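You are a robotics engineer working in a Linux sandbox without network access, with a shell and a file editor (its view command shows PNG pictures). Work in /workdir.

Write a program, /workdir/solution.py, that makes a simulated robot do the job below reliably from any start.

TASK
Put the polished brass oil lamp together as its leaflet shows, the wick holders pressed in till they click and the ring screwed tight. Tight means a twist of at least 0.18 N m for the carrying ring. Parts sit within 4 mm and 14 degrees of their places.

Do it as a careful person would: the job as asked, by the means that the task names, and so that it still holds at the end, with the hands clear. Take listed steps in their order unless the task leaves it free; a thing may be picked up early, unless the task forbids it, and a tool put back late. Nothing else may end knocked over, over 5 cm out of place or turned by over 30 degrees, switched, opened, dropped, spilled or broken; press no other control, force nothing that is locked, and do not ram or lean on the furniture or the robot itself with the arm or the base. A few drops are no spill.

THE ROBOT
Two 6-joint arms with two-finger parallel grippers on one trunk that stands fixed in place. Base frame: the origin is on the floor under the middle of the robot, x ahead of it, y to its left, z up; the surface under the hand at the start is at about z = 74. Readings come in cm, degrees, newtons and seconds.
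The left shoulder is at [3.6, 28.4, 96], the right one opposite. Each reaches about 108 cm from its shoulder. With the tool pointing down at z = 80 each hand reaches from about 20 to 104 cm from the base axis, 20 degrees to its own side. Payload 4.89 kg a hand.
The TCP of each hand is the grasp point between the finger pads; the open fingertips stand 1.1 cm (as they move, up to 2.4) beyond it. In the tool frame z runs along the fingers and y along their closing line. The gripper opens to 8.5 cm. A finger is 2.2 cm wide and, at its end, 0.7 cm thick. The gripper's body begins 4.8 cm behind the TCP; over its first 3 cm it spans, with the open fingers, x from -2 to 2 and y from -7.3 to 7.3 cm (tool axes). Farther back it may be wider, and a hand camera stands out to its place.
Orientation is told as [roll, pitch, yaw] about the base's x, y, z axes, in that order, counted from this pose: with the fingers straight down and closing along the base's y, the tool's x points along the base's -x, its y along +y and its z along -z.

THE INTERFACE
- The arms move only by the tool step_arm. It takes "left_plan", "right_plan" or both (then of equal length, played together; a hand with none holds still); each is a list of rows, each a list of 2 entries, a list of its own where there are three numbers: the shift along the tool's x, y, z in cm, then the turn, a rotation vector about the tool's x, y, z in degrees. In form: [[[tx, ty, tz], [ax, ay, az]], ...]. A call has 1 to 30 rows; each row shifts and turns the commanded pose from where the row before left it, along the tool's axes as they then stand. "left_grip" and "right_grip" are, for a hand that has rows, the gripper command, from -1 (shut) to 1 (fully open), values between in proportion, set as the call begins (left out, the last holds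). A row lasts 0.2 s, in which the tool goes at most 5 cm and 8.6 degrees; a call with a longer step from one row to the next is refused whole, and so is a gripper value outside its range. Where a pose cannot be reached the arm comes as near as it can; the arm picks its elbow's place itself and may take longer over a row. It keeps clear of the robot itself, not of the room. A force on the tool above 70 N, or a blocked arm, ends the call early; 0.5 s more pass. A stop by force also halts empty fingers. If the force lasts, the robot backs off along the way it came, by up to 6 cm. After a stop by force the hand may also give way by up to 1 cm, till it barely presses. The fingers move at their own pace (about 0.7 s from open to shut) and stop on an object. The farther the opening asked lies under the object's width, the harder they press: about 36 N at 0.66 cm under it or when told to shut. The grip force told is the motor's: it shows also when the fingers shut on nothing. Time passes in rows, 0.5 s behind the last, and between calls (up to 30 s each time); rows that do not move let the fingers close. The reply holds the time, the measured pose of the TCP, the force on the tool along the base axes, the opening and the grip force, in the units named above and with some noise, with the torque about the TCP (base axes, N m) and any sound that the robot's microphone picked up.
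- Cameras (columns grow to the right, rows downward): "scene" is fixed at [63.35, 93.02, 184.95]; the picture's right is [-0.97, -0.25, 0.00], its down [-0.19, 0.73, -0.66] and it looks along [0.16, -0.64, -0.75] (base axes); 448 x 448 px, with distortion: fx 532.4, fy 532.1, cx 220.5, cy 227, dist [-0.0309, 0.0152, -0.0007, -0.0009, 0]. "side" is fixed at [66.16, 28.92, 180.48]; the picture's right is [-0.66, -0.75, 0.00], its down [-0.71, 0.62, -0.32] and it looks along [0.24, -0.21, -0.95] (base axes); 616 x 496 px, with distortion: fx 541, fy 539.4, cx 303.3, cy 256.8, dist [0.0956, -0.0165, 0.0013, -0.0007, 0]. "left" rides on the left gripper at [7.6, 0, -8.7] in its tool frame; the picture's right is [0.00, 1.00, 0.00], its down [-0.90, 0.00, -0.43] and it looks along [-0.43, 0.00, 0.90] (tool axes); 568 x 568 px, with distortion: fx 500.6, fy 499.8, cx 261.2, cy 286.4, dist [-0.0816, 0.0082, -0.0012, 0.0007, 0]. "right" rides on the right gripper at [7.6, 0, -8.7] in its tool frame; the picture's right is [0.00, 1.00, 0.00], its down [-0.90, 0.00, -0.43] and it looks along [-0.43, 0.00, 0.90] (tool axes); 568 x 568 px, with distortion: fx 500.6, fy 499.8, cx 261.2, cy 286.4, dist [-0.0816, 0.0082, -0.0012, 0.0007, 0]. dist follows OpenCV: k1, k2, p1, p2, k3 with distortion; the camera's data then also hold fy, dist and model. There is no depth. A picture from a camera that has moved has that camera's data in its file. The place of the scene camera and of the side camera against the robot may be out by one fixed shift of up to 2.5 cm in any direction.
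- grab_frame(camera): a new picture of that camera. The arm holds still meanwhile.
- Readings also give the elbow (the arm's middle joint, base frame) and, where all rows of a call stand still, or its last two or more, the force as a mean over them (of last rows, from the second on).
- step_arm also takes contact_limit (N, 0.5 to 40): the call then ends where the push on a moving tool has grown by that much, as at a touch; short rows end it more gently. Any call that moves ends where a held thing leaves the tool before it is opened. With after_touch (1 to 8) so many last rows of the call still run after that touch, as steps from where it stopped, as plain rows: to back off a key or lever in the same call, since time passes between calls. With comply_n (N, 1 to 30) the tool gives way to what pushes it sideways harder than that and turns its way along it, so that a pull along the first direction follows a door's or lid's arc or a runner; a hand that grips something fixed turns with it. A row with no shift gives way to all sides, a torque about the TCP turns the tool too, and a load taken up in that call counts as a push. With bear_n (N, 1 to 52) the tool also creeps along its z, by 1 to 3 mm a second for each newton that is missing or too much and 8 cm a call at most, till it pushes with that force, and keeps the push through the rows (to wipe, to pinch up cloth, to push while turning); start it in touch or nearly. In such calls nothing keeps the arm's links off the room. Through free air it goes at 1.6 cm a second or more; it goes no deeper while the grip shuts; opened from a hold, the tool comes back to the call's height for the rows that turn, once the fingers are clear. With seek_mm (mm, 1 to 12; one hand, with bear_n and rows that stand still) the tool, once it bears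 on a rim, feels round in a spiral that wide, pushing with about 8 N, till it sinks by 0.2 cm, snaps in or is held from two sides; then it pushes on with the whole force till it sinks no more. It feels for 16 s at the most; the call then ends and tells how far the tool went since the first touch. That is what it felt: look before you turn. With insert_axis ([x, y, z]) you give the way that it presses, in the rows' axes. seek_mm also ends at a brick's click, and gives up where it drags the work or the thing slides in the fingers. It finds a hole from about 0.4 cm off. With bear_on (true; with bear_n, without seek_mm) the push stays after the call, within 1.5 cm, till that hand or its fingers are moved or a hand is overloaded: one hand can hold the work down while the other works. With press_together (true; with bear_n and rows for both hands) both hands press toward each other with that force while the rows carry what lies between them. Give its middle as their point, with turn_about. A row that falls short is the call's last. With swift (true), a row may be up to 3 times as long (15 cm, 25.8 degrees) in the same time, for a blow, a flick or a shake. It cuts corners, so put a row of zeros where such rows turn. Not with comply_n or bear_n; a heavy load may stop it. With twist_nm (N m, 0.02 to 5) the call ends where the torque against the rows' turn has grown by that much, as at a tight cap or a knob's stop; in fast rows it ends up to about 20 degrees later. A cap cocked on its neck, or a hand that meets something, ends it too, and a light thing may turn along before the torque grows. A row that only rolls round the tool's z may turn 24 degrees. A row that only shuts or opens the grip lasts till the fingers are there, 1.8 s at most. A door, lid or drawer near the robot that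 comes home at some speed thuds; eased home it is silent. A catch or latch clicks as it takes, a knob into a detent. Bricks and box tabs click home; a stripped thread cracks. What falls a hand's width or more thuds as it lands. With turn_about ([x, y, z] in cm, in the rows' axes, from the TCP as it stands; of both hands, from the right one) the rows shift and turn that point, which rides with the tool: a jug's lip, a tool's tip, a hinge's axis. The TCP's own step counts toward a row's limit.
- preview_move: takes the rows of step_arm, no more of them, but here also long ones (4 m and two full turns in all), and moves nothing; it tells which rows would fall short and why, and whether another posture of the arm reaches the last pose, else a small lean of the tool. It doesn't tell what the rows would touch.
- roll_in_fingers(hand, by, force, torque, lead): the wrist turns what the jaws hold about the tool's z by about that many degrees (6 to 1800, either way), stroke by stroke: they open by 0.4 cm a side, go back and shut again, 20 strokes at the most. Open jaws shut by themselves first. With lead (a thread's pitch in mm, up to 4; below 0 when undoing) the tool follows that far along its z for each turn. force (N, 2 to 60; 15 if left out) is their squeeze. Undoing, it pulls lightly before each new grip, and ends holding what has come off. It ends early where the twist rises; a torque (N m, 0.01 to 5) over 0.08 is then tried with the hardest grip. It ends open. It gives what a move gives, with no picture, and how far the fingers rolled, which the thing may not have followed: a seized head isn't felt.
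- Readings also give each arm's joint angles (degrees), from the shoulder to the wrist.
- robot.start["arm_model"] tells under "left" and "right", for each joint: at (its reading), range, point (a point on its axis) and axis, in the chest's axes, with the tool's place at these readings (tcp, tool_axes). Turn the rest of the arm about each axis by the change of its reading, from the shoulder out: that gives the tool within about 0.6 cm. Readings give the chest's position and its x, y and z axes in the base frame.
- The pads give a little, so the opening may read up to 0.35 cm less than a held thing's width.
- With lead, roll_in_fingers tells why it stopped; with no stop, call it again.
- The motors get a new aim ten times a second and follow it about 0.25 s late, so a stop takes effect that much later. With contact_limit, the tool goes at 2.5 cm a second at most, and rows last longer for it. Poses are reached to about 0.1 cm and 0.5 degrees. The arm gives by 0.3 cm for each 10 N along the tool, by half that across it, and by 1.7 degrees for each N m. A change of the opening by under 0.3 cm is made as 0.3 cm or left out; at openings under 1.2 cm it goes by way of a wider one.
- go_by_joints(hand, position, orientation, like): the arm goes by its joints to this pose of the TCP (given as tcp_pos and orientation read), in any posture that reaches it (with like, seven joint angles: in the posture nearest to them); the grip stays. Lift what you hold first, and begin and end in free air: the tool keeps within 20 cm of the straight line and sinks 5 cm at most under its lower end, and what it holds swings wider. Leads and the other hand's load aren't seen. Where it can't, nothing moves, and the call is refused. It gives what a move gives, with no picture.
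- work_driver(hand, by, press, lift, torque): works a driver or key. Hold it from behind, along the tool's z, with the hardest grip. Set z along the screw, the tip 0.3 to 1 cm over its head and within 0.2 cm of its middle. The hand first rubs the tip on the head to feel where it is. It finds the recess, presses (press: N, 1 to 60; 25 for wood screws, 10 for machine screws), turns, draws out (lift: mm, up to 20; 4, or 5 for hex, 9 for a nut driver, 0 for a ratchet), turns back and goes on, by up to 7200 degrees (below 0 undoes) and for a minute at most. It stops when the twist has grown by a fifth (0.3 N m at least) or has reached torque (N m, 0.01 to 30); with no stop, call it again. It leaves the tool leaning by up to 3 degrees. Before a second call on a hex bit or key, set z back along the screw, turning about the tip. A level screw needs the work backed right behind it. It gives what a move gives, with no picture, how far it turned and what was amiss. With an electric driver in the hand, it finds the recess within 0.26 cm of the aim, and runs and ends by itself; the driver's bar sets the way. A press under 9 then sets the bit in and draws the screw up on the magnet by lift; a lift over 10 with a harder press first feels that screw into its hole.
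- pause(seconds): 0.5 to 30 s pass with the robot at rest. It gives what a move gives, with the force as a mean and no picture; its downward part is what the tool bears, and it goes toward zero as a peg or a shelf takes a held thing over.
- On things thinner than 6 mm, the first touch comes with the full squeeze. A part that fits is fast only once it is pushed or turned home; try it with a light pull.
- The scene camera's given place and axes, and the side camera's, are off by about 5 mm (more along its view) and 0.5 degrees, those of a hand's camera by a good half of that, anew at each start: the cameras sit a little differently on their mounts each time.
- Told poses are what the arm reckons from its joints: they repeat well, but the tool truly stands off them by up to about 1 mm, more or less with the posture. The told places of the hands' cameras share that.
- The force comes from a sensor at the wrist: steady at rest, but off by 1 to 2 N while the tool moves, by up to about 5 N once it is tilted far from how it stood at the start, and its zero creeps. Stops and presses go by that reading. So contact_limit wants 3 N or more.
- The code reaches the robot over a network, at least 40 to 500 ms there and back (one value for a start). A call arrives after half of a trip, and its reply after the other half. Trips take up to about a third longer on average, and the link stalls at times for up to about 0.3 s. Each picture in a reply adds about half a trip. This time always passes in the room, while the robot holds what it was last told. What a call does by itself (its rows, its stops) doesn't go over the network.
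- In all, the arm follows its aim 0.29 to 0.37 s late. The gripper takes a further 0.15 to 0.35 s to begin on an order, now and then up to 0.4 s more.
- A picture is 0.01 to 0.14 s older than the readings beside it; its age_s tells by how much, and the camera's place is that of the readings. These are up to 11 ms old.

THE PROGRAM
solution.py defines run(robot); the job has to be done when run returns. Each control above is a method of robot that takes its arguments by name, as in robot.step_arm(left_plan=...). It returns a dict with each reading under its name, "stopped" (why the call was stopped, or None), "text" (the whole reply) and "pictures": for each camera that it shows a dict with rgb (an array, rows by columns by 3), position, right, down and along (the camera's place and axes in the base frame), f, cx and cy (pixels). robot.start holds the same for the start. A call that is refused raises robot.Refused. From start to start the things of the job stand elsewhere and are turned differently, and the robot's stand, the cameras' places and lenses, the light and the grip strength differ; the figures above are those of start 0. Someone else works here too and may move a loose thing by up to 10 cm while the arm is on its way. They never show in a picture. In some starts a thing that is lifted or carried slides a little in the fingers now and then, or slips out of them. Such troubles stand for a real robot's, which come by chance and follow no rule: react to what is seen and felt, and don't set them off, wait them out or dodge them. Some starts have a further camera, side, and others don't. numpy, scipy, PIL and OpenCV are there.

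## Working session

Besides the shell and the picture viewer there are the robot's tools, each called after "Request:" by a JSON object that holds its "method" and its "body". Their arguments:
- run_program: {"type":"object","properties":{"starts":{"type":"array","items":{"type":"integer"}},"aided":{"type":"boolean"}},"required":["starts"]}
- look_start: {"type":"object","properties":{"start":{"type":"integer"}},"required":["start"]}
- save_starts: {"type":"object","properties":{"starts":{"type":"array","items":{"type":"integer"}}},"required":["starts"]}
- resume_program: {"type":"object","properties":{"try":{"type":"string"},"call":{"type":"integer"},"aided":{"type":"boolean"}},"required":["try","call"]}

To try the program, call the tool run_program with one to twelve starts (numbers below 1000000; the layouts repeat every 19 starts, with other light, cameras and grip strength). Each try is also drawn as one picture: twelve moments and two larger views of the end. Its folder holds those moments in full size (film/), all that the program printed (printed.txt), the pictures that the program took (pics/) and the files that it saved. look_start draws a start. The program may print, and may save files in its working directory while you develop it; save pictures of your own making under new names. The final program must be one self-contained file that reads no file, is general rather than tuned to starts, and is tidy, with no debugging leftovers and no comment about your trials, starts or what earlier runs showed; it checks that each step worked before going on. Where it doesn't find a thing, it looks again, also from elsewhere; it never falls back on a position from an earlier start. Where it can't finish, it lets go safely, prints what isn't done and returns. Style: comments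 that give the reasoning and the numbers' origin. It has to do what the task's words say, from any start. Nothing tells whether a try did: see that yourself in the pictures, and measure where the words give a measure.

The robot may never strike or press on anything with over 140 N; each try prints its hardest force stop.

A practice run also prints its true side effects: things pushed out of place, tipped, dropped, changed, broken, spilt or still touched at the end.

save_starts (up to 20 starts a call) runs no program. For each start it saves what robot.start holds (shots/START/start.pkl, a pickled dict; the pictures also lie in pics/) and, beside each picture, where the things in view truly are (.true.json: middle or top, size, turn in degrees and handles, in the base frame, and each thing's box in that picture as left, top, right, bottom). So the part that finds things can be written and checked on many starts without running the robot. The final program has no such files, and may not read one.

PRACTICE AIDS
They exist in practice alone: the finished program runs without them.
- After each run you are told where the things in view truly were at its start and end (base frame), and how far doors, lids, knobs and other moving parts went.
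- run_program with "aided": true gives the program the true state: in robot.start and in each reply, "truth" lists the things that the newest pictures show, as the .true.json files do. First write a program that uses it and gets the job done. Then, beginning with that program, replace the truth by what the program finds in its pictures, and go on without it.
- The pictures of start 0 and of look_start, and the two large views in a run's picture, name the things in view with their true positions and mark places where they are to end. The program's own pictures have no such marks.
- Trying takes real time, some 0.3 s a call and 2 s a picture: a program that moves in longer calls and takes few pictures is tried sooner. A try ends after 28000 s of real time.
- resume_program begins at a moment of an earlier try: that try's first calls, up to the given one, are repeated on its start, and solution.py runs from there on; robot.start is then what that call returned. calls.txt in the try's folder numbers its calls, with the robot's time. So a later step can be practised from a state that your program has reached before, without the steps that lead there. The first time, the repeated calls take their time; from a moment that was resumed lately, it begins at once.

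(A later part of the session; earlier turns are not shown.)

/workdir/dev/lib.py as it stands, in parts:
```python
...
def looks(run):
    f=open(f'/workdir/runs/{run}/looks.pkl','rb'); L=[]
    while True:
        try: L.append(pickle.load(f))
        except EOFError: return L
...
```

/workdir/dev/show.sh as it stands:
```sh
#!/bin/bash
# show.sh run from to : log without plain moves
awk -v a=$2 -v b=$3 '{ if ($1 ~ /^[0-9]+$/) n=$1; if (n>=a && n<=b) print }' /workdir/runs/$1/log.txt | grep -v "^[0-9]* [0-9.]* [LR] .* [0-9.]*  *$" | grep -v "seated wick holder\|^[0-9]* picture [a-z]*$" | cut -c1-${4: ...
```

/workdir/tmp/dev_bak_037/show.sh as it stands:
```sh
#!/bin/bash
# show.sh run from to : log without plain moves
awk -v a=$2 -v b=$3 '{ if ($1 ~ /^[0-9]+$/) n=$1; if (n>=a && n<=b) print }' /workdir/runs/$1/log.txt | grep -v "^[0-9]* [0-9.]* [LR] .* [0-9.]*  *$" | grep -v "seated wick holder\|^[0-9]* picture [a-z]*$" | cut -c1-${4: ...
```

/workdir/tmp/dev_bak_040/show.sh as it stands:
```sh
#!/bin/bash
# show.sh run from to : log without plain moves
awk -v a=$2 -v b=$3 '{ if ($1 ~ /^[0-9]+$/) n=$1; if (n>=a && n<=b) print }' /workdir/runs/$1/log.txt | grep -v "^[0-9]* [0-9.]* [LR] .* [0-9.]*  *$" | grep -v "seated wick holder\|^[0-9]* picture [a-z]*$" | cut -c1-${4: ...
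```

```bash
cd /workdir/dev; python3 - <<'E'
from lib import *
L=looks('043_start223'); last=None
for l in L:
    tr=l['truth']; tr=(tr['things'] if isinstance(tr,dict) else tr) or []
    for q in tr:
        if q['name']=='lamp foot' and (q['centre'],q['yaw'])!=last: last=(q['centre'],q['yaw']); print(l['call'],len(l['lamp']),last)
E
./show.sh 043_start225 84 100 200
```

```text
3 0 ([86.0, 5.0, 83.5], -90.0)
288 6 ([86.0, 4.9, 83.5], -90.0)
470 10 ([85.5, 4.8, 83.5], -90.0)
#   find_lamp False 0.51 0.51 [0.72 0.84] [-0.05  0.07  0.  ] [-0.   0.   1.3]
#   seated drip pan [ 0.05  0.   -0.02] 0.97 181
#   == state drip pan at call 84
#   CARRY shade bracket right grip 0 h76 l28 > h92 l28 1.7 [64.36 36.69 74.71] [80.95 10.01 83.01]
#   seen shade bracket [ 0.05 -0.15  0.  ] [  0.96 331.  ]
#   down None [ 0.   -0.01  0.1 ]
# shade bracket: the fingers missed it
97 picture right UNKNOWN shade bracket [69.1, 31.2, 74.7] t0 y77.0
#   seated shade bracket [0. 0. 0.] 0.0 0
#   detected shade bracket [69.12 31.17 74.71] [1.]
#   seated shade bracket [0. 0. 0.] 0.0 0
#   detected shade bracket [69.15 31.18 74.71] [1.  0.9]
#   CARRY shade bracket right grip 0 h77 l36 > h92 l36 1.8 [69.15 31.18 74.71] [80.95 10.01 83.01]
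```

```bash
cd /workdir/dev; python3 - <<'E'
from lib import *
L=looks('043_start223'); last=None
for l in L:
    if l['call']<280: continue
    tr=l['truth']; tr=(tr['things'] if isinstance(tr,dict) else tr) or []
    for q in tr:
        if q['name']=='font lid' and (q['centre'])!=last: last=(q['centre']); print(l['call'],len(l['lamp']),last)
E
```

```text
288 6 [86.0, 4.9, 90.1]
331 7 [86.0, 5.0, 90.1]
371 8 [86.0, 4.9, 90.1]
428 9 [85.9, 4.9, 90.1]
470 10 [85.5, 4.8, 90.1]
```

```bash
cd /workdir/dev; awk '{ if ($1 ~ /^[0-9]+$/) n=$1; if (n>=428 && n<=472) print }' /workdir/runs/043_start223/log.txt | cut -c1-230
```

```text
428 picture left
#   seated wick holder [0.01 0.02 0.01] 0.62 65
#   == state wick holder at call 428
#   CARRY wick holder right grip 1 h34 l44 > h-90 l44 3.9 [108.85 -35.44  74.76] [68.    0.45 74.76]
429 964.1 R 1 {'grip': -0.13} [73.13, -6.4, 96.16] h60 l49 F [-0.23, -2.33, 2.82] [0.02, 0.09, 0.17] 3.76  
430 968.3 R 17  [108.24, -35.86, 81.68] h34 l44 F [-0.1, -1.4, 3.5] [-0.04, 0.24, 0.13] 3.76  
431 picture right UNKNOWN seedling pot [135.0, -54.1, 78.3] t0 y180.0
#   seen wick holder [-0.18 -0.13  0.  ] [ 0.89 82.  ]
432 971.0 R 4 {'contact_limit': 6} [108.05, -36.02, 77.43] h33 l44 F [-0.1, -1.8, 3.9] [0.0, 0.28, 0.19] 3.76  
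433 972.6 R 4 {'contact_limit': 5} [108.06, -35.99, 76.68] h34 l44 F [-0.2, -1.5, 4.1] [-0.05, 0.26, 0.14] 3.76  
#   down None [-0.   -0.    0.03]
434 974.2 R 1 {'grip': -1.0} [108.04, -36.0, 76.61] h34 l44 F [-0.27, -1.63, 3.71] [-0.02, 0.22, 0.14] 1.47  
435 975.2 R 1  [108.04, -36.0, 76.61] h34 l44 F [-0.3, -1.65, 3.68] [0.05, 0.17, 0.16] 1.47  
436 977.0 R 5  [108.05, -35.98, 81.6] h34 l44 F [-0.6, -1.5, 2.5] [0.04, 0.12, 0.11] 1.47  
437 picture right HELD wick holder [-0.21 -0.26  0.05] tilt -0
#   held 1.47 [ 0.    0.03 -0.  ] [-0.6   0.02  0.  ] (0.6547619047619048, 84)
438 982.6 L 22  [48.15, 52.14, 105.83] h-0 l0 F [1.2, 0.3, -0.1] [-0.03, 0.18, -0.04] 2.4  
439 989.6 R 30  [73.42, -4.58, 106.48] h-71 l22 F [0.9, 0.4, -0.5] [-0.08, 0.06, -0.05] 1.47  
440 993.7 R 17  [68.01, 2.92, 80.32] h-90 l45 F [1.5, 0.9, 0.2] [-0.05, 0.1, -0.13] 1.47  
441 995.9 R 7 {'contact_limit': 6} [67.99, 2.79, 77.17] h-90 l45 F [1.7, 0.8, 0.0] [-0.05, 0.13, -0.15] 1.47  
442 picture right HELD wick holder [-0.02  0.1   0.06] tilt -0
#   lined [-0.03 -0.03  0.05] [-0.06  0.    0.07] [array([-0.4,  0.8,  0.2, -0.1,  0. ,  0. ])] [array([ 0.81, 81.  ])]
443 998.9 R 10 {'contact_limit': 6} [68.02, 2.81, 76.66] h-90 l45 F [1.3, 1.0, 1.0] [-0.07, 0.05, -0.09] 1.47 stopped in row 10 (right hand): TOUCH 
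#   lowered [0.05 0.05 0.04] [-0.4  0.2  1. ]
444 1000.3 R 1 {'grip': -0.13} [68.02, 2.81, 76.66] h-90 l45 F [1.45, 0.94, 0.49] [-0.08, 0.1, -0.14] 3.71  
445 1001.4 R 2  [68.0, 2.82, 79.67] h-90 l45 F [1.7, 0.8, -0.3] [-0.11, 0.14, -0.15] 3.71  
#   CARRY wick holder right grip 0 h90 l-8 > h-15 l82 1.7 [68.    2.   74.76] [81.95  0.92 86.98]
446 1009.6 R 30  [66.53, 1.79, 110.25] h42 l-14 F [-0.2, 0.2, -0.3] [-0.04, -0.08, 0.02] 3.71  
447 1013.8 R 17  [68.02, 2.9, 81.68] h90 l-8 F [0.1, -0.2, 0.0] [0.03, -0.04, 0.05] 3.71  
448 picture right
#   seen wick holder [-0.12 -0.17  0.  ] [ 0.97 78.  ]
449 1016.5 R 4 {'contact_limit': 6} [67.85, 2.86, 77.45] h90 l-8 F [0.3, 0.0, 0.4] [0.01, -0.01, 0.05] 3.71  
450 1018.1 R 4 {'contact_limit': 5} [67.91, 2.8, 76.71] h91 l-8 F [-0.3, -0.2, 0.3] [0.06, -0.09, 0.03] 3.71  
#   down None [ 0.03 -0.01  0.02]
451 1019.9 R 1 {'grip': -1.0} [67.91, 2.8, 76.7] h91 l-8 F [-0.36, -0.06, 0.2] [0.05, -0.07, 0.03] 1.47  
452 1020.9 R 1  [67.91, 2.8, 76.7] h91 l-8 F [-0.4, -0.09, 0.18] [0.04, -0.09, 0.04] 1.47  
453 1022.7 R 5  [67.9, 2.78, 81.75] h91 l-8 F [0.1, -0.2, -0.8] [0.05, -0.04, 0.02] 1.47  
454 picture right HELD wick holder [ 0.   -0.08  0.01] tilt -0
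#   held 1.47 [-0.05 -0.    0.04] [ 0.81  0.11 -0.  ] (0.8043478260869565, 92)
455 1025.3 R 8  [77.97, -12.25, 81.79] h91 l-8 F [0.3, 0.0, 0.2] [0.0, -0.01, 0.01] 1.47  
456 1032.2 R 30  [85.27, -7.31, 108.83] h73 l-5 F [-0.4, -0.9, 1.9] [0.17, 0.0, 0.06] 1.47  
457 1039.0 R 30  [81.53, 1.64, 111.07] h-13 l80 F [2.3, -1.4, 5.8] [0.26, 0.84, 0.13] 1.47  
458 1042.6 R 14  [79.98, 1.6, 93.92] h-15 l83 F [2.4, -1.7, 6.0] [0.26, 0.83, 0.16] 1.47  
459 1044.8 R 7 {'contact_limit': 6} [80.03, 1.37, 90.81] h-15 l83 F [2.2, -1.4, 6.4] [0.28, 0.89, 0.14] 1.47  
460 1046.7 L 1 {'grip': 1.0} [48.19, 52.16, 105.83] h-0 l-0 F [0.36, 0.56, -0.5] [-0.15, 0.04, -0.03] 8.48  
461 1050.5 L 15  [77.48, 17.76, 96.41] h-75 l49 F [0.6, 0.5, 3.1] [0.29, 0.19, -0.13] 8.48  
462 picture left HELD wick holder [ 0.01 -0.06 -0.01] tilt -1
463 picture right
#   lined [-0.18  0.05 -0.07] [-0.23 -0.2  -0.42] [array([-0.1,  0. , -0.6,  0.2,  0.1,  0. ]), array([-1. , -0.6, -0.5,  0.3, -0.4, -0.6])] [array([ 0.79, 96.  ]), array([  0.75, 225.  ]), array([0., 0.]), array([  0.83, 150.  ])
464 1053.6 R 5 {'contact_limit': 6} [79.91, 1.51, 90.77] h-15 l83 F [2.3, -1.0, 5.7] [0.26, 0.8, 0.04] 1.47  
465 1056.6 R 19 {'contact_limit': 6} [79.94, 1.46, 90.14] h-16 l84 F [2.7, -1.7, 6.0] [0.25, 0.85, 0.15] 1.47 stopped in row 12 (right hand): TOUCH 
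#   lowered [ 0.05 -0.03  0.77] [ 0.4 -0.7  0.3]
466 1058.8 R 12 {'contact_limit': 11} [79.93, 1.45, 90.1] h-16 l84 F [2.8, -1.3, 5.7] [0.26, 0.79, 0.06] 1.47 stopped in row 8 (right hand): TOUCH 
#   lowered [ 0.04 -0.04  0.73] [ 0.5 -0.3  0. ]
467 1077.0 R 2 {'bear_n': 7, 'seek_mm': 4, 'insert_axis': [0.9939609554551797, -0.001723631644301088, 0.10972077344140935]} [79.71, 1.33, 89.56] h-19 l83 F [2.53, -2.41, 12.05] [0.28, 0.73, 0.11] 1.47  ['the right tool went since 
#   felt [-0.18 -0.16  0.19]
468 1079.0 R 1 {'grip': -0.13} [79.74, 1.3, 89.55] h-19 l83 F [2.33, -1.49, 6.1] [0.3, 0.78, 0.12] 3.76  
469 1080.0 R 1  [80.04, 1.0, 90.73] h-19 l83 F [2.3, -1.0, 5.5] [0.28, 0.74, 0.04] 3.76  
470 picture right OFF oil font [ 0.31  0.1  -0.13] tilt +0 true [85.5, 4.8, 86.2] t0 y180.0 OFF font lid [ 0.31  0.09 -0.14] tilt +0 true [85.5, 4.8, 90.1] t0 y105.0 OFF wick holder [ 0.26  0.15 -0.3 ] tilt +0 true [81.5, 0.8, 88.
#   find_lamp False 0.52 0.29 [0.81 0.7 ] [-0.44 -0.14  0.  ] [-0.  -0.   0.4]
471 1084.7 L 15  [47.99, 51.94, 106.03] h-0 l0 F [0.3, 0.4, 0.6] [-0.07, 0.05, -0.02] 8.48  
472 1086.1 R 1 {'grip': -0.44} [80.04, 1.04, 90.74] h-19 l83 F [2.55, -1.17, 5.39] [0.28, 0.72, 0.03] 2.37  
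```

Request:
{"method": "run_program", "body": {"starts": [232,233,235,237,239,240,241,242,243,244,245,246], "aided": true}}

```text
start 232: the program ran to its end; ended at 1102 s after 480 calls; force stops 0; side effects: none; picture: runs/044_start232/film.png
truly, at the start (base frame, cm): baluster middle [68.1, 51.3, 76.3], turned 77.0 degrees; drip pan middle [91.7, 33.3, 74.9], turned 171.0 degrees; shade bracket middle [90.9, 46.2, 74.7], turned -19.0 degrees; oil font middle [82.3, -2.9, 75.8], turned -6.0 degrees; font lid middle [82.0, 59.5, 76.1], turned 147.0 degrees; lamp shade middle [85.0, -19.2, 78.6], turned -90.0 degrees; lamp shade middle [85.0, -24.8, 78.6], turned -90.0 degrees; wick holder middle [92.9, -1.1, 74.7], turned -120.0 degrees; wick holder middle [64.8, 21.6, 74.7], turned -14.0 degrees; wick holder middle [79.2, -12.4, 74.7], turned -61.0 degrees; wick holder middle [61.8, -11.7, 74.7], turned -158.0 degrees; carrying ring middle [66.6, 4.8, 74.9], turned -161.0 degrees; lamp foot middle [81.0, 15.0, 83.5], turned -90.0 degrees
truly, at the end (base frame, cm): baluster middle [81.1, 14.9, 78.9], turned 47.0 degrees; drip pan middle [81.1, 14.9, 82.1], turned 155.0 degrees; shade bracket middle [81.1, 15.0, 83.7], turned -89.0 degrees; oil font middle [81.1, 14.9, 86.2], turned 1.0 degrees; font lid middle [81.1, 14.9, 90.1], turned 106.0 degrees; lamp shade middle [80.8, 22.5, 87.4], turned -89.0 degrees; lamp shade middle [81.2, 7.3, 87.4], turned -88.0 degrees; wick holder middle [77.0, 18.8, 88.5], turned -154.0 degrees; wick holder middle [85.1, 11.0, 88.6], turned 72.0 degrees; wick holder middle [77.1, 10.9, 88.6], turned -178.0 degrees; wick holder middle [85.0, 19.0, 88.6], turned 133.0 degrees; carrying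 ring middle [81.0, 14.9, 94.9], turned -127.0 degrees
276 wick holder: the fingers missed it
473 all on, t = 1079.6

start 233: the program ran to its end; ended at 1107 s after 477 calls; force stops 0; side effects: none; picture: runs/044_start233/film.png
truly, at the start (base frame, cm): baluster middle [65.6, 25.1, 76.3], turned 5.0 degrees; drip pan middle [78.6, 27.1, 74.9], turned 49.0 degrees; shade bracket middle [71.4, 40.3, 74.7], turned 179.0 degrees; oil font middle [87.2, -4.7, 75.8], turned 22.0 degrees; font lid middle [64.0, 18.3, 76.1], turned -77.0 degrees; lamp shade middle [85.0, -24.2, 78.6], turned -90.0 degrees; lamp shade middle [85.0, -29.8, 78.6], turned -90.0 degrees; wick holder middle [97.0, -22.3, 74.7], turned -156.0 degrees; wick holder middle [61.8, -7.6, 74.7], turned 136.0 degrees; wick holder middle [83.9, -15.2, 74.7], turned 128.0 degrees; wick holder middle [92.5, -33.8, 74.7], turned -13.0 degrees; carrying ring middle [94.6, 19.4, 74.9], turned 152.0 degrees; lamp foot middle [81.0, 10.0, 83.5], turned -90.0 degrees
truly, at the end (base frame, cm): baluster middle [80.9, 9.9, 78.9], turned 2.0 degrees; drip pan middle [80.9, 9.9, 82.1], turned 34.0 degrees; shade bracket middle [81.0, 10.0, 83.7], turned 89.0 degrees; oil font middle [80.9, 10.0, 86.2], turned -1.0 degrees; font lid middle [80.9, 10.0, 90.1], turned -78.0 degrees; lamp shade middle [80.8, 2.4, 87.4], turned -90.0 degrees; lamp shade middle [81.1, 17.5, 87.4], turned -91.0 degrees; wick holder middle [76.9, 6.0, 88.5], turned -120.0 degrees; wick holder middle [85.0, 13.9, 88.6], turned 134.0 degrees; wick holder middle [84.9, 5.9, 88.6], turned -143.0 degrees; wick holder middle [77.0, 14.0, 88.5], turned -139.0 degrees; carrying ring middle [81.0, 10.0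, 94.9], turned 48.0 degrees
470 all on, t = 1087.3

start 235: the program ran to its end; ended at 1223 s after 516 calls; force stops 0; side effects: none; picture: runs/044_start235/film.png
truly, at the start (base frame, cm): baluster middle [96.9, 49.1, 76.3], turned -29.0 degrees; drip pan middle [83.6, 36.2, 74.9], turned -9.0 degrees; shade bracket middle [61.2, 33.2, 74.7], turned 92.0 degrees; oil font middle [86.6, -10.3, 75.8], turned -100.0 degrees; font lid middle [69.4, 38.6, 76.1], turned -97.0 degrees; lamp shade middle [85.0, -24.2, 78.6], turned -90.0 degrees; lamp shade middle [85.0, -29.8, 78.6], turned -90.0 degrees; wick holder middle [70.7, 11.7, 74.7], turned -90.0 degrees; wick holder middle [67.9, 4.4, 74.7], turned 127.0 degrees; wick holder middle [74.7, -25.8, 74.7], turned 135.0 degrees; wick holder middle [75.2, 0.3, 74.7], turned 158.0 degrees; carrying ring middle [65.8, -29.2, 74.9], turned 6.0 degrees
truly, at the end (base frame, cm): baluster middle [81.0, 10.0, 78.9], turned -75.0 degrees; drip pan middle [81.0, 10.0, 82.1], turned -23.0 degrees; shade bracket middle [81.0, 10.1, 83.7], turned 89.0 degrees; oil font middle [81.0, 10.1, 86.2], turned -91.0 degrees; font lid middle [81.0, 10.1, 90.1], turned -131.0 degrees; lamp shade middle [80.9, 2.5, 87.4], turned -90.0 degrees; lamp shade middle [81.1, 17.6, 87.4], turned -90.0 degrees; wick holder middle [77.0, 14.1, 88.5], turned -175.0 degrees; wick holder middle [85.0, 14.0, 88.5], turned 127.0 degrees; wick holder middle [84.9, 6.0, 88.5], turned -126.0 degrees; wick holder middle [76.9, 6.1, 88.5], turned -146.0 degrees; carrying ring middle [81.0, 10.1, 94.9], turned 48.0 degrees
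41 baluster: it is not where it was
509 all on, t = 1202.8

start 237: the program ran to its end; ended at 1087 s after 476 calls; force stops 0; side effects: none; picture: runs/044_start237/film.png
truly, at the start (base frame, cm): baluster middle [66.4, 6.3, 76.3], turned -85.0 degrees; drip pan middle [95.8, 34.8, 74.9], turned -135.0 degrees; shade bracket middle [72.2, 46.9, 74.7], turned -179.0 degrees; oil font middle [81.1, -12.3, 75.8], turned 59.0 degrees; font lid middle [66.7, 28.6, 76.1], turned -176.0 degrees; lamp shade middle [85.0, -29.2, 78.6], turned -90.0 degrees; lamp shade middle [85.0, -34.8, 78.6], turned -90.0 degrees; wick holder middle [69.8, 13.8, 74.7], turned -12.0 degrees; wick holder middle [64.6, -5.3, 74.7], turned -109.0 degrees; wick holder middle [93.2, -30.8, 74.7], turned 37.0 degrees; wick holder middle [63.2, -31.9, 74.7], turned -128.0 degrees; carrying ring middle [84.3, 20.8, 74.9], turned 160.0 degrees; lamp foot middle [81.0, 5.0, 83.5], turned -90.0 degrees
truly, at the end (base frame, cm): baluster middle [81.1, 4.9, 78.9], turned -87.0 degrees; drip pan middle [81.1, 4.9, 82.1], turned -149.0 degrees; shade bracket middle [81.1, 4.9, 83.7], turned 90.0 degrees; oil font middle [81.1, 4.9, 86.2], turned 90.0 degrees; font lid middle [81.1, 5.0, 90.1], turned 173.0 degrees; lamp shade middle [81.1, 12.5, 87.4], turned -90.0 degrees; lamp shade middle [81.2, -2.6, 87.4], turned -89.0 degrees; wick holder middle [77.1, 0.9, 88.6], turned 165.0 degrees; wick holder middle [85.1, 8.9, 88.5], turned 130.0 degrees; wick holder middle [77.1, 8.9, 88.5], turned -168.0 degrees; wick holder middle [85.1, 0.9, 88.6], turned -137.0 degrees; carrying ring middle [81.1, 5.0, 94.9], turned 51.0 degrees
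469 all on, t = 1066.8

start 239: the program ran to its end; ended at 1127 s after 492 calls; force stops 0; side effects: none; picture: runs/044_start239/film.png
truly, at the start (base frame, cm): baluster middle [72.8, 15.0, 76.3], turned 10.0 degrees; drip pan middle [93.2, 22.4, 74.9], turned 54.0 degrees; shade bracket middle [98.1, 45.6, 74.7], turned -166.0 degrees; oil font middle [86.1, -16.6, 75.8], turned 104.0 degrees; font lid middle [73.6, 29.0, 76.1], turned -77.0 degrees; lamp shade middle [90.0, -29.2, 78.6], turned -90.0 degrees; lamp shade middle [90.0, -34.8, 78.6], turned -90.0 degrees; wick holder middle [72.7, -7.6, 74.7], turned 158.0 degrees; wick holder middle [100.1, 0.1, 74.7], turned -60.0 degrees; wick holder middle [66.1, -26.3, 74.7], turned -105.0 degrees; wick holder middle [65.6, -18.7, 74.7], turned 68.0 degrees; carrying ring middle [73.6, 0.0, 74.9], turned -52.0 degrees; lamp foot middle [86.0, 5.0, 83.5], turned -90.0 degrees
truly, at the end (base frame, cm): baluster middle [86.0, 5.0, 78.9], turned 8.0 degrees; drip pan middle [86.0, 5.0, 82.1], turned 36.0 degrees; shade bracket middle [86.0, 4.9, 83.7], turned 86.0 degrees; oil font middle [86.0, 5.0, 86.2], turned 90.0 degrees; font lid middle [85.9, 4.9, 90.1], turned -97.0 degrees; lamp shade middle [86.5, 12.5, 87.4], turned -94.0 degrees; lamp shade middle [85.5, -2.6, 87.4], turned -93.0 degrees; wick holder middle [82.0, 0.9, 88.5], turned -168.0 degrees; wick holder middle [90.0, 9.0, 88.6], turned 125.0 degrees; wick holder middle [82.0, 8.9, 88.5], turned -157.0 degrees; wick holder middle [90.0, 1.0, 88.6], turned -135.0 degrees; carrying ring middle [86.1, 5.0, 94.9], turned 52.0 degrees
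485 all on, t = 1108.3

start 240: the program ran to its end; ended at 1080 s after 501 calls; force stops 0; side effects: none; picture: runs/044_start240/film.png
truly, at the start (base frame, cm): baluster middle [65.9, 7.8, 76.3], turned -89.0 degrees; drip pan middle [92.5, 27.6, 74.9], turned -126.0 degrees; shade bracket middle [75.3, 33.1, 74.7], turned 96.0 degrees; oil font middle [77.2, -20.5, 75.8], turned -79.0 degrees; font lid middle [69.0, 19.6, 76.1], turned -100.0 degrees; lamp shade middle [85.0, -29.2, 78.6], turned -90.0 degrees; lamp shade middle [85.0, -34.8, 78.6], turned -90.0 degrees; wick holder middle [86.2, -13.8, 74.7], turned 50.0 degrees; wick holder middle [59.0, 1.3, 74.7], turned -43.0 degrees; wick holder middle [77.0, -36.4, 74.7], turned 109.0 degrees; wick holder middle [71.3, 10.2, 74.7], turned 77.0 degrees; carrying ring middle [81.8, -7.3, 74.9], turned 1.0 degrees; lamp foot middle [81.0, 5.0, 83.5], turned -90.0 degrees
truly, at the end (base frame, cm): baluster middle [81.1, 5.0, 78.9], turned -93.0 degrees; drip pan middle [81.1, 4.9, 82.1], turned -144.0 degrees; shade bracket middle [81.0, 4.9, 83.7], turned -93.0 degrees; oil font middle [81.0, 4.9, 86.2], turned -94.0 degrees; font lid middle [81.0, 4.9, 90.1], turned -119.0 degrees; lamp shade middle [81.4, 12.5, 87.4], turned -94.0 degrees; lamp shade middle [80.5, -2.7, 87.4], turned -93.0 degrees; wick holder middle [84.8, 0.7, 88.6], turned -143.0 degrees; wick holder middle [85.3, 8.6, 88.6], turned 129.0 degrees; wick holder middle [77.3, 9.2, 88.6], turned -158.0 degrees; wick holder middle [76.8, 1.2, 88.5], turned 152.0 degrees; carrying ring middle [81.1, 5.0, 94.9], turned 49.0 degrees
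115 oil font: it is not where it was
494 all on, t = 1062.1

start 241: the program ran to its end; ended at 1235 s after 556 calls; force stops 0; side effects: none; picture: runs/044_start241/film.png
truly, at the start (base frame, cm): baluster middle [70.4, 58.4, 76.3], turned -118.0 degrees; drip pan middle [80.2, 36.3, 74.9], turned -8.0 degrees; shade bracket middle [101.2, 54.9, 74.7], turned -52.0 degrees; oil font middle [65.8, 13.7, 75.8], turned -23.0 degrees; font lid middle [67.9, 50.0, 76.1], turned 0.0 degrees; lamp shade middle [85.0, -19.2, 78.6], turned -90.0 degrees; lamp shade middle [85.0, -24.8, 78.6], turned -90.0 degrees; wick holder middle [86.1, -5.5, 74.7], turned -159.0 degrees; wick holder middle [72.5, -17.0, 74.7], turned -60.0 degrees; wick holder middle [89.0, -12.7, 74.7], turned -175.0 degrees; wick holder middle [76.0, -1.0, 74.7], turned 133.0 degrees; carrying ring middle [78.9, -7.7, 74.9], turned -64.0 degrees; lamp foot middle [81.0, 15.0, 83.5], turned -90.0 degrees
truly, at the end (base frame, cm): baluster middle [81.0, 15.1, 78.9], turned -148.0 degrees; drip pan middle [81.0, 14.9, 82.1], turned -26.0 degrees; shade bracket middle [81.1, 15.0, 83.7], turned -91.0 degrees; oil font middle [81.1, 15.0, 86.2], turned -1.0 degrees; font lid middle [81.1, 15.0, 90.1], turned -29.0 degrees; lamp shade middle [81.2, 22.7, 87.4], turned -91.0 degrees; lamp shade middle [80.9, 7.4, 87.4], turned -90.0 degrees; wick holder middle [85.1, 19.0, 88.6], turned 129.0 degrees; wick holder middle [85.0, 11.0, 88.6], turned -124.0 degrees; wick holder middle [77.1, 19.1, 88.5], turned -160.0 degrees; wick holder middle [77.0, 11.1, 88.5], turned -141.0 degrees; carrying ring middle [81.0, 14.9, 94.9], turned -129.0 degrees
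285 wick holder: stopped in row 16 (left hand): the held thing left the tool; the commanded pose is now the measured one
404 wick holder: it slid too far in the fingers
468 wick holder: it is not where it was
549 all on, t = 1219.6

start 242: the program ran to its end; ended at 1246 s after 546 calls; force stops 0; side effects: none; picture: runs/044_start242/film.png
truly, at the start (base frame, cm): baluster middle [68.1, 36.8, 76.3], turned -157.0 degrees; drip pan middle [95.2, 23.7, 74.9], turned -155.0 degrees; shade bracket middle [110.1, 38.8, 74.7], turned -168.0 degrees; oil font middle [91.0, -16.0, 75.8], turned 150.0 degrees; font lid middle [76.1, 35.5, 76.1], turned 119.0 degrees; lamp shade middle [90.0, -29.2, 78.6], turned -90.0 degrees; lamp shade middle [90.0, -34.8, 78.6], turned -90.0 degrees; wick holder middle [75.2, -2.6, 74.7], turned -77.0 degrees; wick holder middle [96.0, -28.1, 74.7], turned -140.0 degrees; wick holder middle [79.2, -19.5, 74.7], turned 176.0 degrees; wick holder middle [108.9, -35.3, 74.7], turned -146.0 degrees; carrying ring middle [71.3, 5.8, 74.9], turned 52.0 degrees; lamp foot middle [86.0, 5.0, 83.5], turned -90.0 degrees
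truly, at the end (base frame, cm): baluster middle [86.1, 5.0, 78.9], turned -174.0 degrees; drip pan middle [86.0, 4.9, 82.1], turned -172.0 degrees; shade bracket middle [86.0, 4.9, 83.7], turned 89.0 degrees; oil font middle [86.0, 4.9, 86.2], turned 179.0 degrees; font lid middle [86.0, 4.9, 90.1], turned 91.0 degrees; lamp shade middle [90.0, -29.2, 78.6], turned -90.0 degrees; lamp shade middle [90.0, -34.8, 78.6], turned -90.0 degrees; wick holder middle [90.1, 8.8, 88.5], turned 130.0 degrees; wick holder middle [82.1, 9.0, 88.5], turned 173.0 degrees; wick holder middle [89.9, 0.8, 88.6], turned -123.0 degrees; wick holder middle [91.1, -32.6, 76.4], turned 106.0 degrees; carrying ring middle [86.0, 5.0, 94.9], turned 48.0 degrees
420 wick holder: stopped in row 23 (right hand): the held thing left the tool; the commanded pose is now the measured one
544 Stopped: the wick holder is nowhere to be seen. Not done: wick holder, lamp shade, lamp shade.

start 243: the program ran to its end; ended at 1124 s after 537 calls; force stops 0; side effects: none; picture: runs/044_start243/film.png
truly, at the start (base frame, cm): baluster middle [63.1, 36.7, 76.3], turned 129.0 degrees; drip pan middle [83.9, 36.0, 74.9], turned 165.0 degrees; shade bracket middle [70.7, 39.3, 74.7], turned -78.0 degrees; oil font middle [64.3, 11.5, 75.8], turned 18.0 degrees; font lid middle [78.2, 63.1, 76.1], turned -42.0 degrees; lamp shade middle [85.0, -14.2, 78.6], turned -90.0 degrees; lamp shade middle [85.0, -19.8, 78.6], turned -90.0 degrees; wick holder middle [70.0, 26.4, 74.7], turned 155.0 degrees; wick holder middle [84.6, 7.4, 74.7], turned 147.0 degrees; wick holder middle [78.7, -16.5, 74.7], turned -80.0 degrees; wick holder middle [95.1, -5.2, 74.7], turned 18.0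 degrees; carrying ring middle [60.3, -8.2, 74.9], turned 28.0 degrees; lamp foot middle [81.0, 20.0, 83.5], turned -90.0 degrees
truly, at the end (base frame, cm): baluster middle [81.0, 20.1, 78.9], turned 113.0 degrees; drip pan middle [81.0, 20.0, 82.1], turned 164.0 degrees; shade bracket middle [80.9, 20.0, 83.7], turned -90.0 degrees; oil font middle [81.1, 20.0, 86.2], turned 0.0 degrees; font lid middle [81.0, 19.9, 90.1], turned -71.0 degrees; lamp shade middle [81.0, 27.6, 87.4], turned -90.0 degrees; lamp shade middle [81.0, 12.4, 87.4], turned -90.0 degrees; wick holder middle [85.0, 15.9, 88.6], turned -126.0 degrees; wick holder middle [85.1, 23.9, 88.6], turned 144.0 degrees; wick holder middle [77.0, 16.0, 88.5], turned -146.0 degrees; wick holder middle [77.1, 24.0, 88.5], turned -174.0 degrees; carrying ring middle [81.0, 20.0, 94.9], turned 65.0 degrees
530 all on, t = 1107.8

start 244: the program ran to its end; ended at 1044 s after 464 calls; force stops 0; side effects: none; picture: runs/044_start244/film.png
truly, at the start (base frame, cm): baluster middle [95.5, 35.8, 76.3], turned -87.0 degrees; drip pan middle [82.4, 30.2, 74.9], turned 12.0 degrees; shade bracket middle [64.4, 36.7, 74.7], turned 76.0 degrees; oil font middle [92.5, -11.0, 75.8], turned -1.0 degrees; font lid middle [72.4, 43.5, 76.1], turned -64.0 degrees; lamp shade middle [85.0, -24.2, 78.6], turned -90.0 degrees; lamp shade middle [85.0, -29.8, 78.6], turned -90.0 degrees; wick holder middle [84.1, -7.5, 74.7], turned 28.0 degrees; wick holder middle [60.2, -21.1, 74.7], turned 86.0 degrees; wick holder middle [74.3, -26.0, 74.7], turned 175.0 degrees; wick holder middle [72.7, 0.0, 74.7], turned 172.0 degrees; carrying ring middle [64.1, 17.4, 74.9], turned 113.0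 degrees; lamp foot middle [81.0, 10.0, 83.5], turned -90.0 degrees
truly, at the end (base frame, cm): baluster middle [81.0, 9.9, 78.9], turned -104.0 degrees; drip pan middle [80.9, 9.9, 82.1], turned -3.0 degrees; shade bracket middle [80.9, 9.9, 83.7], turned 89.0 degrees; oil font middle [81.0, 9.9, 86.2], turned -1.0 degrees; font lid middle [81.0, 9.9, 90.1], turned -93.0 degrees; lamp shade middle [80.8, 2.3, 87.4], turned -90.0 degrees; lamp shade middle [81.1, 17.5, 87.4], turned -91.0 degrees; wick holder middle [77.0, 14.0, 88.6], turned -166.0 degrees; wick holder middle [85.0, 13.9, 88.6], turned 128.0 degrees; wick holder middle [76.9, 6.0, 88.6], turned 158.0 degrees; wick holder middle [84.9, 5.9, 88.6], turned -137.0 degrees; carrying ring middle [81.0, 10.0, 94.9], turned 57.0 degrees
457 all on, t = 1025.1

start 245: the program ran to its end; ended at 1040 s after 494 calls; force stops 0; side effects: none; picture: runs/044_start245/film.png
truly, at the start (base frame, cm): baluster middle [64.2, 20.0, 76.3], turned 56.0 degrees; drip pan middle [84.5, 44.2, 74.9], turned 88.0 degrees; shade bracket middle [72.7, 39.6, 74.7], turned -102.0 degrees; oil font middle [77.2, -10.0, 75.8], turned -141.0 degrees; font lid middle [66.8, 9.8, 76.1], turned -173.0 degrees; lamp shade middle [85.0, -29.2, 78.6], turned -90.0 degrees; lamp shade middle [85.0, -34.8, 78.6], turned -90.0 degrees; wick holder middle [74.2, 16.3, 74.7], turned 132.0 degrees; wick holder middle [84.0, -40.6, 74.7], turned 0.0 degrees; wick holder middle [62.9, -1.2, 74.7], turned -78.0 degrees; wick holder middle [61.3, -22.1, 74.7], turned -127.0 degrees; carrying ring middle [72.6, -22.4, 74.9], turned -33.0 degrees; lamp foot middle [81.0, 5.0, 83.5], turned -90.0 degrees
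truly, at the end (base frame, cm): baluster middle [81.1, 4.9, 78.9], turned 56.0 degrees; drip pan middle [81.1, 5.0, 82.1], turned 71.0 degrees; shade bracket middle [81.1, 5.0, 83.7], turned -91.0 degrees; oil font middle [81.1, 5.0, 86.2], turned 179.0 degrees; font lid middle [81.1, 4.9, 90.1], turned -172.0 degrees; lamp shade middle [81.2, 12.6, 87.4], turned -91.0 degrees; lamp shade middle [81.0, -2.6, 87.4], turned -90.0 degrees; wick holder middle [77.1, 9.0, 88.5], turned -152.0 degrees; wick holder middle [77.0, 1.0, 88.5], turned 40.0 degrees; wick holder middle [85.1, 8.9, 88.6], turned 132.0 degrees; wick holder middle [85.0, 0.9, 88.6], turned -135.0 degrees; carrying ring middle [81.1, 5.0, 94.9], turned 51.0 degrees
395 wick holder: the fingers missed it
487 all on, t = 1023.2

start 246: the program ran to its end; ended at 1179 s after 511 calls; force stops 0; side effects: none; picture: runs/044_start246/film.png
truly, at the start (base frame, cm): baluster middle [77.2, 21.7, 76.3], turned 152.0 degrees; drip pan middle [90.5, 23.8, 74.9], turned -56.0 degrees; shade bracket middle [83.8, 45.9, 74.7], turned -67.0 degrees; oil font middle [95.2, -14.8, 75.8], turned 67.0 degrees; font lid middle [69.0, 30.8, 76.1], turned -67.0 degrees; lamp shade middle [90.0, -29.2, 78.6], turned -90.0 degrees; lamp shade middle [90.0, -34.8, 78.6], turned -90.0 degrees; wick holder middle [76.1, -0.2, 74.7], turned 38.0 degrees; wick holder middle [68.6, 8.8, 74.7], turned -64.0 degrees; wick holder middle [64.9, -17.7, 74.7], turned 104.0 degrees; wick holder middle [84.1, -31.7, 74.7], turned 156.0 degrees; carrying ring middle [82.2, -23.9, 74.9], turned -77.0 degrees; lamp foot middle [86.0, 5.0, 83.5], turned -90.0 degrees
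truly, at the end (base frame, cm): baluster middle [86.0, 4.9, 78.9], turned 135.0 degrees; drip pan middle [85.9, 5.0, 82.1], turned -87.0 degrees; shade bracket middle [86.0, 5.0, 83.7], turned 86.0 degrees; oil font middle [86.0, 4.9, 86.2], turned 86.0 degrees; font lid middle [85.9, 4.9, 90.1], turned -15.0 degrees; lamp shade middle [86.5, 12.5, 87.4], turned -94.0 degrees; lamp shade middle [85.4, -2.6, 87.4], turned -93.0 degrees; wick holder middle [81.7, 1.2, 88.5], turned -162.0 degrees; wick holder middle [90.2, 8.7, 88.6], turned 131.0 degrees; wick holder middle [89.7, 0.7, 88.6], turned -140.0 degrees; wick holder middle [82.3, 9.2, 88.6], turned -155.0 degrees; carrying ring middle [86.0, 5.0, 94.9], turned 49.0 degrees
70 drip pan: the fingers missed it
160 font lid: stopped in row 8 (left hand): the held thing left the tool; the commanded pose is now the measured one
504 all on, t = 1159.4
```

```bash
cd /workdir/dev; ./show.sh 044_start242 405 470 210 | grep -v "^#   seated\|press\|eased"; cat m5_find.py
```

```text
#   == state wick holder at call 409
#   CARRY wick holder right grip 1 h34 l44 > h-90 l44 4.0 [109.   -35.28  74.73] [68.    0.45 74.73]
412 picture right UNKNOWN seedling pot [135.0, -54.1, 78.3] t0 y180.0
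#   seen wick holder [-0.16  0.03  0.  ] [ 0.9 86. ]
#   down None [0.   0.02 0.04]
418 picture right HELD wick holder [-0.03  0.02 -0.02] tilt +0
#   held 1.48 [-0.07  0.04 -0.01] [-3.1  -0.11 -0.  ] (0.9156626506024096, 83)
420 995.3 R 30  [103.46, -28.7, 102.25] h18 l32 F [-0.5, -0.4, -0.2] [0.0, -0.08, 0.03] 0.0 stopped in row 23 (right hand): the held thing left the tool; the commanded pose is now the measured one ['heard: thud
# wick holder: stopped in row 23 (right hand): the held thing left the tool; the commanded pose is now the measured one
429 picture right OFF wick holder [-1.19 33.57 12.07] tilt -90 true [91.1, -32.6, 76.4] t90 y106.0
# ------------------------------------------------------------------ finding things

def hidden_by(view, things):
    """The pixels that these things and the grippers cover, with a rim for their errors."""
    stage = Stage(view, [(t.kind.mesh, t.at(view.tools)) for t in things] + view.grippers)
    corners = view.pixels(np.c_[stage.flat.reshape(-1, 2), np.ones(3 * len(stage.flat))])
    cover = np.zeros(view.warm.shape, np.uint8)
    for triangle in np.clip(corners, -3000, 3000).round().astype(np.int32).reshape(-1, 3, 2):
        cv2.fillConvexPoly(cover, triangle, 1)
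    return cv2.dilate(cover, np.ones((11, 11), np.uint8)) > 0


class Blob:
    """A warm patch of a picture that no known thing explains."""

    def __init__(self, view, mask, free, table):
        self.view, self.mask, self.free = view, mask, free
        uv = np.c_[columns, rows]
        self.middle = uv.mean(0)
        self.place = view.on_level(self.middle, table + 1)[0]
        rim = (cv2.dilate(mask.astype(np.uint8), np.ones((9, 9), np.uint8)) > 0) & ~mask
        self.whole = free[rim].mean()
        # Drawings on the leaflet are framed in white, floor tiles by other tiles.
        self.on_table = np.mean(((view.light < 1.45 * np.median(view.light)) & ~view.warm)[rim]) > 0.7
        self.brass = np.median(view.yellow[mask] / view.light[mask]) > 0.42
        steps = np.linspace(-1, 1, 40) * (1.25 * np.abs(uv - self.middle).max() + 4)
        self.grid = self.middle + np.stack(np.meshgrid(steps, steps), -1).reshape(-1, 2)
        self.rays = view.rays(self.grid)[:, :2]

    def read(self, image, shift=0):
        uv = np.round(self.grid + shift).astype(int)
        inside = self.view.inside(uv, 0)
        return image[uv[:, 1] * inside, uv[:, 0] * inside] & inside

    def overlap(self, kind, T, slide=True):
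        """How well the kind's silhouette covers the blob (1 at best), slid onto it; and the slid pose."""
        material = Stage(self.view, [(kind.mesh, T)]).hit(self.rays)[0]
        cover = (material != NOTHING) & (material != COTTON)
        seen = cover & self.read(self.free)
        if not seen.any():
            return 0.0, T
        shift = slide * (self.middle - self.grid[seen].mean(0))
        mask, free = self.read(self.mask, shift), self.read(self.free, shift)
        score = (cover & mask).sum() / max((cover & free | mask).sum(), 1) * min(1, 0.3 + free[cover].mean())
        if (material == COTTON).any():
            white = sample(self.view.light, self.grid + shift) > 1.2 * np.median(self.view.light[::8, ::8])
            score *= 0.8 + 0.2 * (white & ~mask)[material == COTTON].mean()
        a, b = self.view.on_level([self.middle - shift, self.middle], T[2, 3] + 1)
        return score, shifted(T, b - a)

    def guesses(self, kind, table):
        """The best pose, with its overlap, for each way in which the kind can rest."""
        for rest in kind.rests:
            upright = abs(rest[2, 2]) > 0.999
            x, y, _ = self.view.on_level(self.middle, table + min(apply(rest, kind.mesh.middle)[2], 2))[0]
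            tried = []
            for heading in np.arange(0, max(kind.spin, 1) if upright else 360, min(20, 45 / kind.mesh.radius)):
                tried.append(self.overlap(kind, pose((x, y, table), turn(Z, heading)) @ rest))
            yield self.overlap(kind, max(tried, key=lambda pair: pair[0])[1])


def blobs_of(view, things, table):
    free = ~hidden_by(view, things)
    free[:3], free[-3:], free[:, :3], free[:, -3:] = False, False, False, False
    count, labels, stats, _ = cv2.connectedComponentsWithStats((view.warm & free).astype(np.uint8))
    blobs = [Blob(view, labels == n, free, table) for n in range(1, count) if stats[n, cv2.CC_STAT_AREA] >= 80]
    return [blob for blob in blobs if blob.on_table and blob.whole > 0.7 and norm(blob.place - view.T[:3, 3]) < 70]


def looks_warm(view, thing, others):
    """The share of the thing's visible brass or wood that is warm in the picture, and the count of samples."""
    stage = view.stage(thing, others)
    if not stage:
        return 0.0, 0
    local = apply(inverse(view.T) @ stage.bodies[0][1], thing.kind.mesh.skin[::1 + len(thing.kind.mesh.skin) // 200])
    local = local[view.inside(view.pixels(local)) & (local[:, 2] > 1)]
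    material, owner, _ = stage.hit(local[:, :2] / local[:, 2:])
    uv = view.pixels(local[(owner == 0) & np.isin(material, (BRASS, WOOD))])
    near_warm = cv2.dilate(view.warm.astype(np.uint8), np.ones((9, 9), np.uint8))
    return sample(near_warm, uv).sum() / max(len(uv), 1), len(uv)


def identify(blob, kinds, views, things, table):
    """The thing of one of these kinds that explains the blob and suits the other views, or None."""
    view = blob.view
    area = blob.mask.sum() * (norm(blob.place - view.T[:3, 3]) / view.f[0]) ** 2
    guesses = [(score, Thing(kind, T)) for kind in kinds if 0.02 < area / len(kind.mesh.skin) < 0.14
               and (blob.brass or kind in (BLOCK, FULL_RACK)) for score, T in blob.guesses(kind, table)]
    best = (0.68, None)
    for score, thing in sorted(guesses, key=lambda pair: -pair[0])[:3]:
        if score > 0.45:
            fit([view], things, [sliding([thing], 1, 10)], (8, 5, 3, 2))
            share = support([view], thing, things)[0]
            best = max(best, ((blob.overlap(thing.kind, thing.T, False)[0] + share) / 2, thing), key=lambda p: p[0])
    if best[1]:
        shares = [share for share, count in (looks_warm(v, best[1], things) for v in views) if count >= 15]
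        if shares and np.median(shares) > 0.6:
            return best[1]
    return None


def detect(views, things, wanted, table):
    """Finds as many as it can of the wanted kinds (a list, with repeats) among the unexplained blobs."""
    found, wanted = [], list(wanted)
    # Blobs that lie whole in a picture are the surest; cut ones are tried after them.
    for least in (0.97, 0.7):
        for view in views:
            for blob in sorted(blobs_of(view, things + found, table), key=lambda b: -b.mask.sum()) if wanted else ():
                if blob.whole >= least and not any(norm(t.middle - blob.place) < 1.5 for t in found):
                    thing = identify(blob, dict.fromkeys(wanted), views, things + found, table)
                    if thing:
                        found.append(thing)
                        wanted.remove(thing.kind)
    return found


class Clue:
    """The brass and the cotton in one picture that the known things don't explain."""

    def __init__(self, view, things):
        usual = np.median(view.light)
        # Gold over light reads 0.2 to 0.4 on brass and under 0.12 on wood; cotton is 1.5 times as light as the table.
        brass = ndimage.binary_dilation((view.gold > 0.17 * view.light) & (view.light > 0.3 * usual))
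        white = ndimage.binary_dilation(~view.warm & (view.light > 1.3 * usual))
        self.view, self.new = view, brass & ~hidden_by(view, [t for t in things if t.kind not in (BLOCK, RACK)])
        # A point of a sought part gains on its own colour, and loses the farther it lies from all that could hide it.
        off = np.minimum(ndimage.distance_transform_edt(~(brass | white | hidden_by(view, []))) / 14, 1)
        self.merits = np.pad([0.3 * self.new - off, 0.3 * white - off], ((0, 0), (1, 1), (1, 1)))

    def merit(self, points, cotton=False):
        uv = np.clip(self.view.project(points).round() + 1, 0, self.view.size + 1).astype(int)
        return self.merits[np.asarray(cotton, int), uv[..., 1], uv[..., 0]]


def hunt(clues, things, middle, shift, swing):
    """Moves of the things about the middle (base frame), the best first, that put their skins on the clues
    of all pictures. The best of many random guesses each climb by ever smaller random steps."""
    rng = np.random.default_rng(0)
    material = np.concatenate([t.kind.mesh.skin_material for t in things])
    points = np.vstack([apply(t.T, t.kind.mesh.skin) for t in things]) - middle
    # Each point that is taken lies farthest from those before it, so tips and rims are among them.
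    some, gaps = [], np.where(np.isin(material, (BRASS, COTTON)), 1e3 + norm(points), 0)
    for _ in range(80):
        some.append(gaps.argmax())
        gaps = np.minimum(gaps, norm(points - points[some[-1]]))
    spread = np.r_[np.broadcast_to(shift, 3), np.broadcast_to(swing, 3)]

    def merit(moves):
        turns = Rotation.from_rotvec(moves[:, 3:], degrees=True).as_matrix().transpose(0, 2, 1)
        moved = middle + moves[:, None, :3] + points[some] @ turns
        cotton = material[some] == COTTON
        return sum(clue.merit(moved, cotton) @ (1 + 3 * cotton) for clue in clues)

    moves = rng.uniform(-1, 1, (6000, 6)) * spread
    moves = moves[np.argsort(-merit(moves))[:30]]
    for scale in np.geomspace(1, 0.05, 24):
        steps = rng.normal(size=(30, 20, 6)) * scale * np.minimum(spread, (0.6, 0.6, 0.6, 25, 25, 25))
        tries = moves[:, None] + steps * (np.arange(20) > 0)[:, None]
        moves = tries[np.arange(30), merit(tries.reshape(-1, 6)).reshape(30, 20).argmax(1)]
    return [pose(middle + move[:3], turn(move[3:])) @ pose(-middle) for move in moves[np.argsort(-merit(moves))]]


def poses_near(seed, kind, clues):
    """For each way in which the kind rests, the three best poses near the seed whose axes differ."""
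    for rest in kind.rests:
        guess, axes = Thing(kind, shifted(rest, seed - apply(rest, kind.mesh.middle))), []
        for move in hunt(clues, [guess], seed, min(0.6 * kind.mesh.radius, 2.5), (50, 50, 180)):
            T = move @ guess.T
            if len(axes) < 3 and all(angle_between(T[:3, 2], axis) > 15 for axis in axes):
                axes.append(T[:3, 2])
                yield T


def detect_anyhow(views, things, kind, table, leaflet):
    """A part of this kind in any pose, such as on the block or leaning on something, where the last
    picture and another show unexplained brass; or None."""
    clues = [Clue(view, things) for view in views]
    _, _, stats, middles = cv2.connectedComponentsWithStats(clues[-1].new.astype(np.uint8))
    best = (0.72, None)
    for middle in middles[1:][stats[1:, cv2.CC_STAT_AREA] >= 80]:
        ray = np.array([views[-1].on_level(middle, z)[0] for z in np.arange(table + 0.3, table + 22, 0.2)])
        merit = ndimage.uniform_filter1d(sum(clue.merit(ray) for clue in clues[:-1]), 3)
        seed = ray[merit > merit.max() - 0.05].mean(0)
        if merit.max() < 0.1 or (norm(leaflet - seed) < 2).any():
            continue
        for T in poses_near(seed, kind, clues):
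            thing = Thing(kind, T)
            for reaches in ((7, 5, 4), (5, 3, 2, 2)):
                fit(views, things, [Play([thing], pose(thing.middle), 0.3, 15)], reaches)
            shares = [share for share, count in (support([view], thing, things) for view in views) if count >= 20]
            if len(shares) > 1 and apply(thing.T, kind.mesh.corners)[:, 2].min() > table - 0.3:
                # From above, a standing part looks much the same upside down, which is the less likely.
                best = max(best, (np.mean(shares) + 0.02 * thing.T[2, 2], thing), key=lambda pair: pair[0])
    thing = best[1]
    if thing and not kind.spin:
        # As in its resting poses, a round part's own x is level.
        thing.T = thing.T @ pose(R=turn(Z, heading_of(thing.T[2, :3]) - 90))
    return thing


def find_leaflet(views, table):
    """Points over the leaflet, which leans back from a straight edge on the table (none if unseen).
    Cast onto the table, its paper lies behind that edge from wherever it is seen."""
    width, height, slope = 42, 27, 60                  # measured from pictures
    cast = [np.zeros((0, 2))]
    for view in views:
        paper = (view.light > 1.5 * np.median(view.light)) & ~view.warm & ~hidden_by(view, [])
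        _, labels, stats, _ = cv2.connectedComponentsWithStats(paper.astype(np.uint8))
        rows, columns = np.nonzero(np.isin(labels, 1 + np.flatnonzero(stats[1:, cv2.CC_STAT_AREA] > 2000))[::3, ::3])
        if len(rows):
            points = view.on_level(3.0 * np.c_[columns, rows], table)
            cast.append(points[norm(points - view.T[:3, 3]) < 70, :2])
    cast = np.vstack(cast)
    if len(cast) < 200:
        return np.zeros((0, 3))

    def edge(heading):
        points = cast @ turn(Z, heading)[:2, :2]
        front = np.partition(points[:, 0], 20)[20]
        return points[points[:, 0] < front + 0.8], front, heading

    points, front, heading = max((edge(heading) for heading in range(-70, 71)), key=lambda e: len(e[0]))
    # An end that wasn't seen may lie on either side.
    low, high = points[:, 1].min(), points[:, 1].max()
    along = np.linspace(min(low, high - width) - 0.2, max(high, low + width) + 0.2, 60)
    along, up = (grid.ravel() for grid in np.meshgrid(along, np.arange(0, height, 0.8)))
    return np.c_[front - 0.4 + up / np.tan(np.radians(slope)), along, table + up] @ turn(Z, heading).T
```

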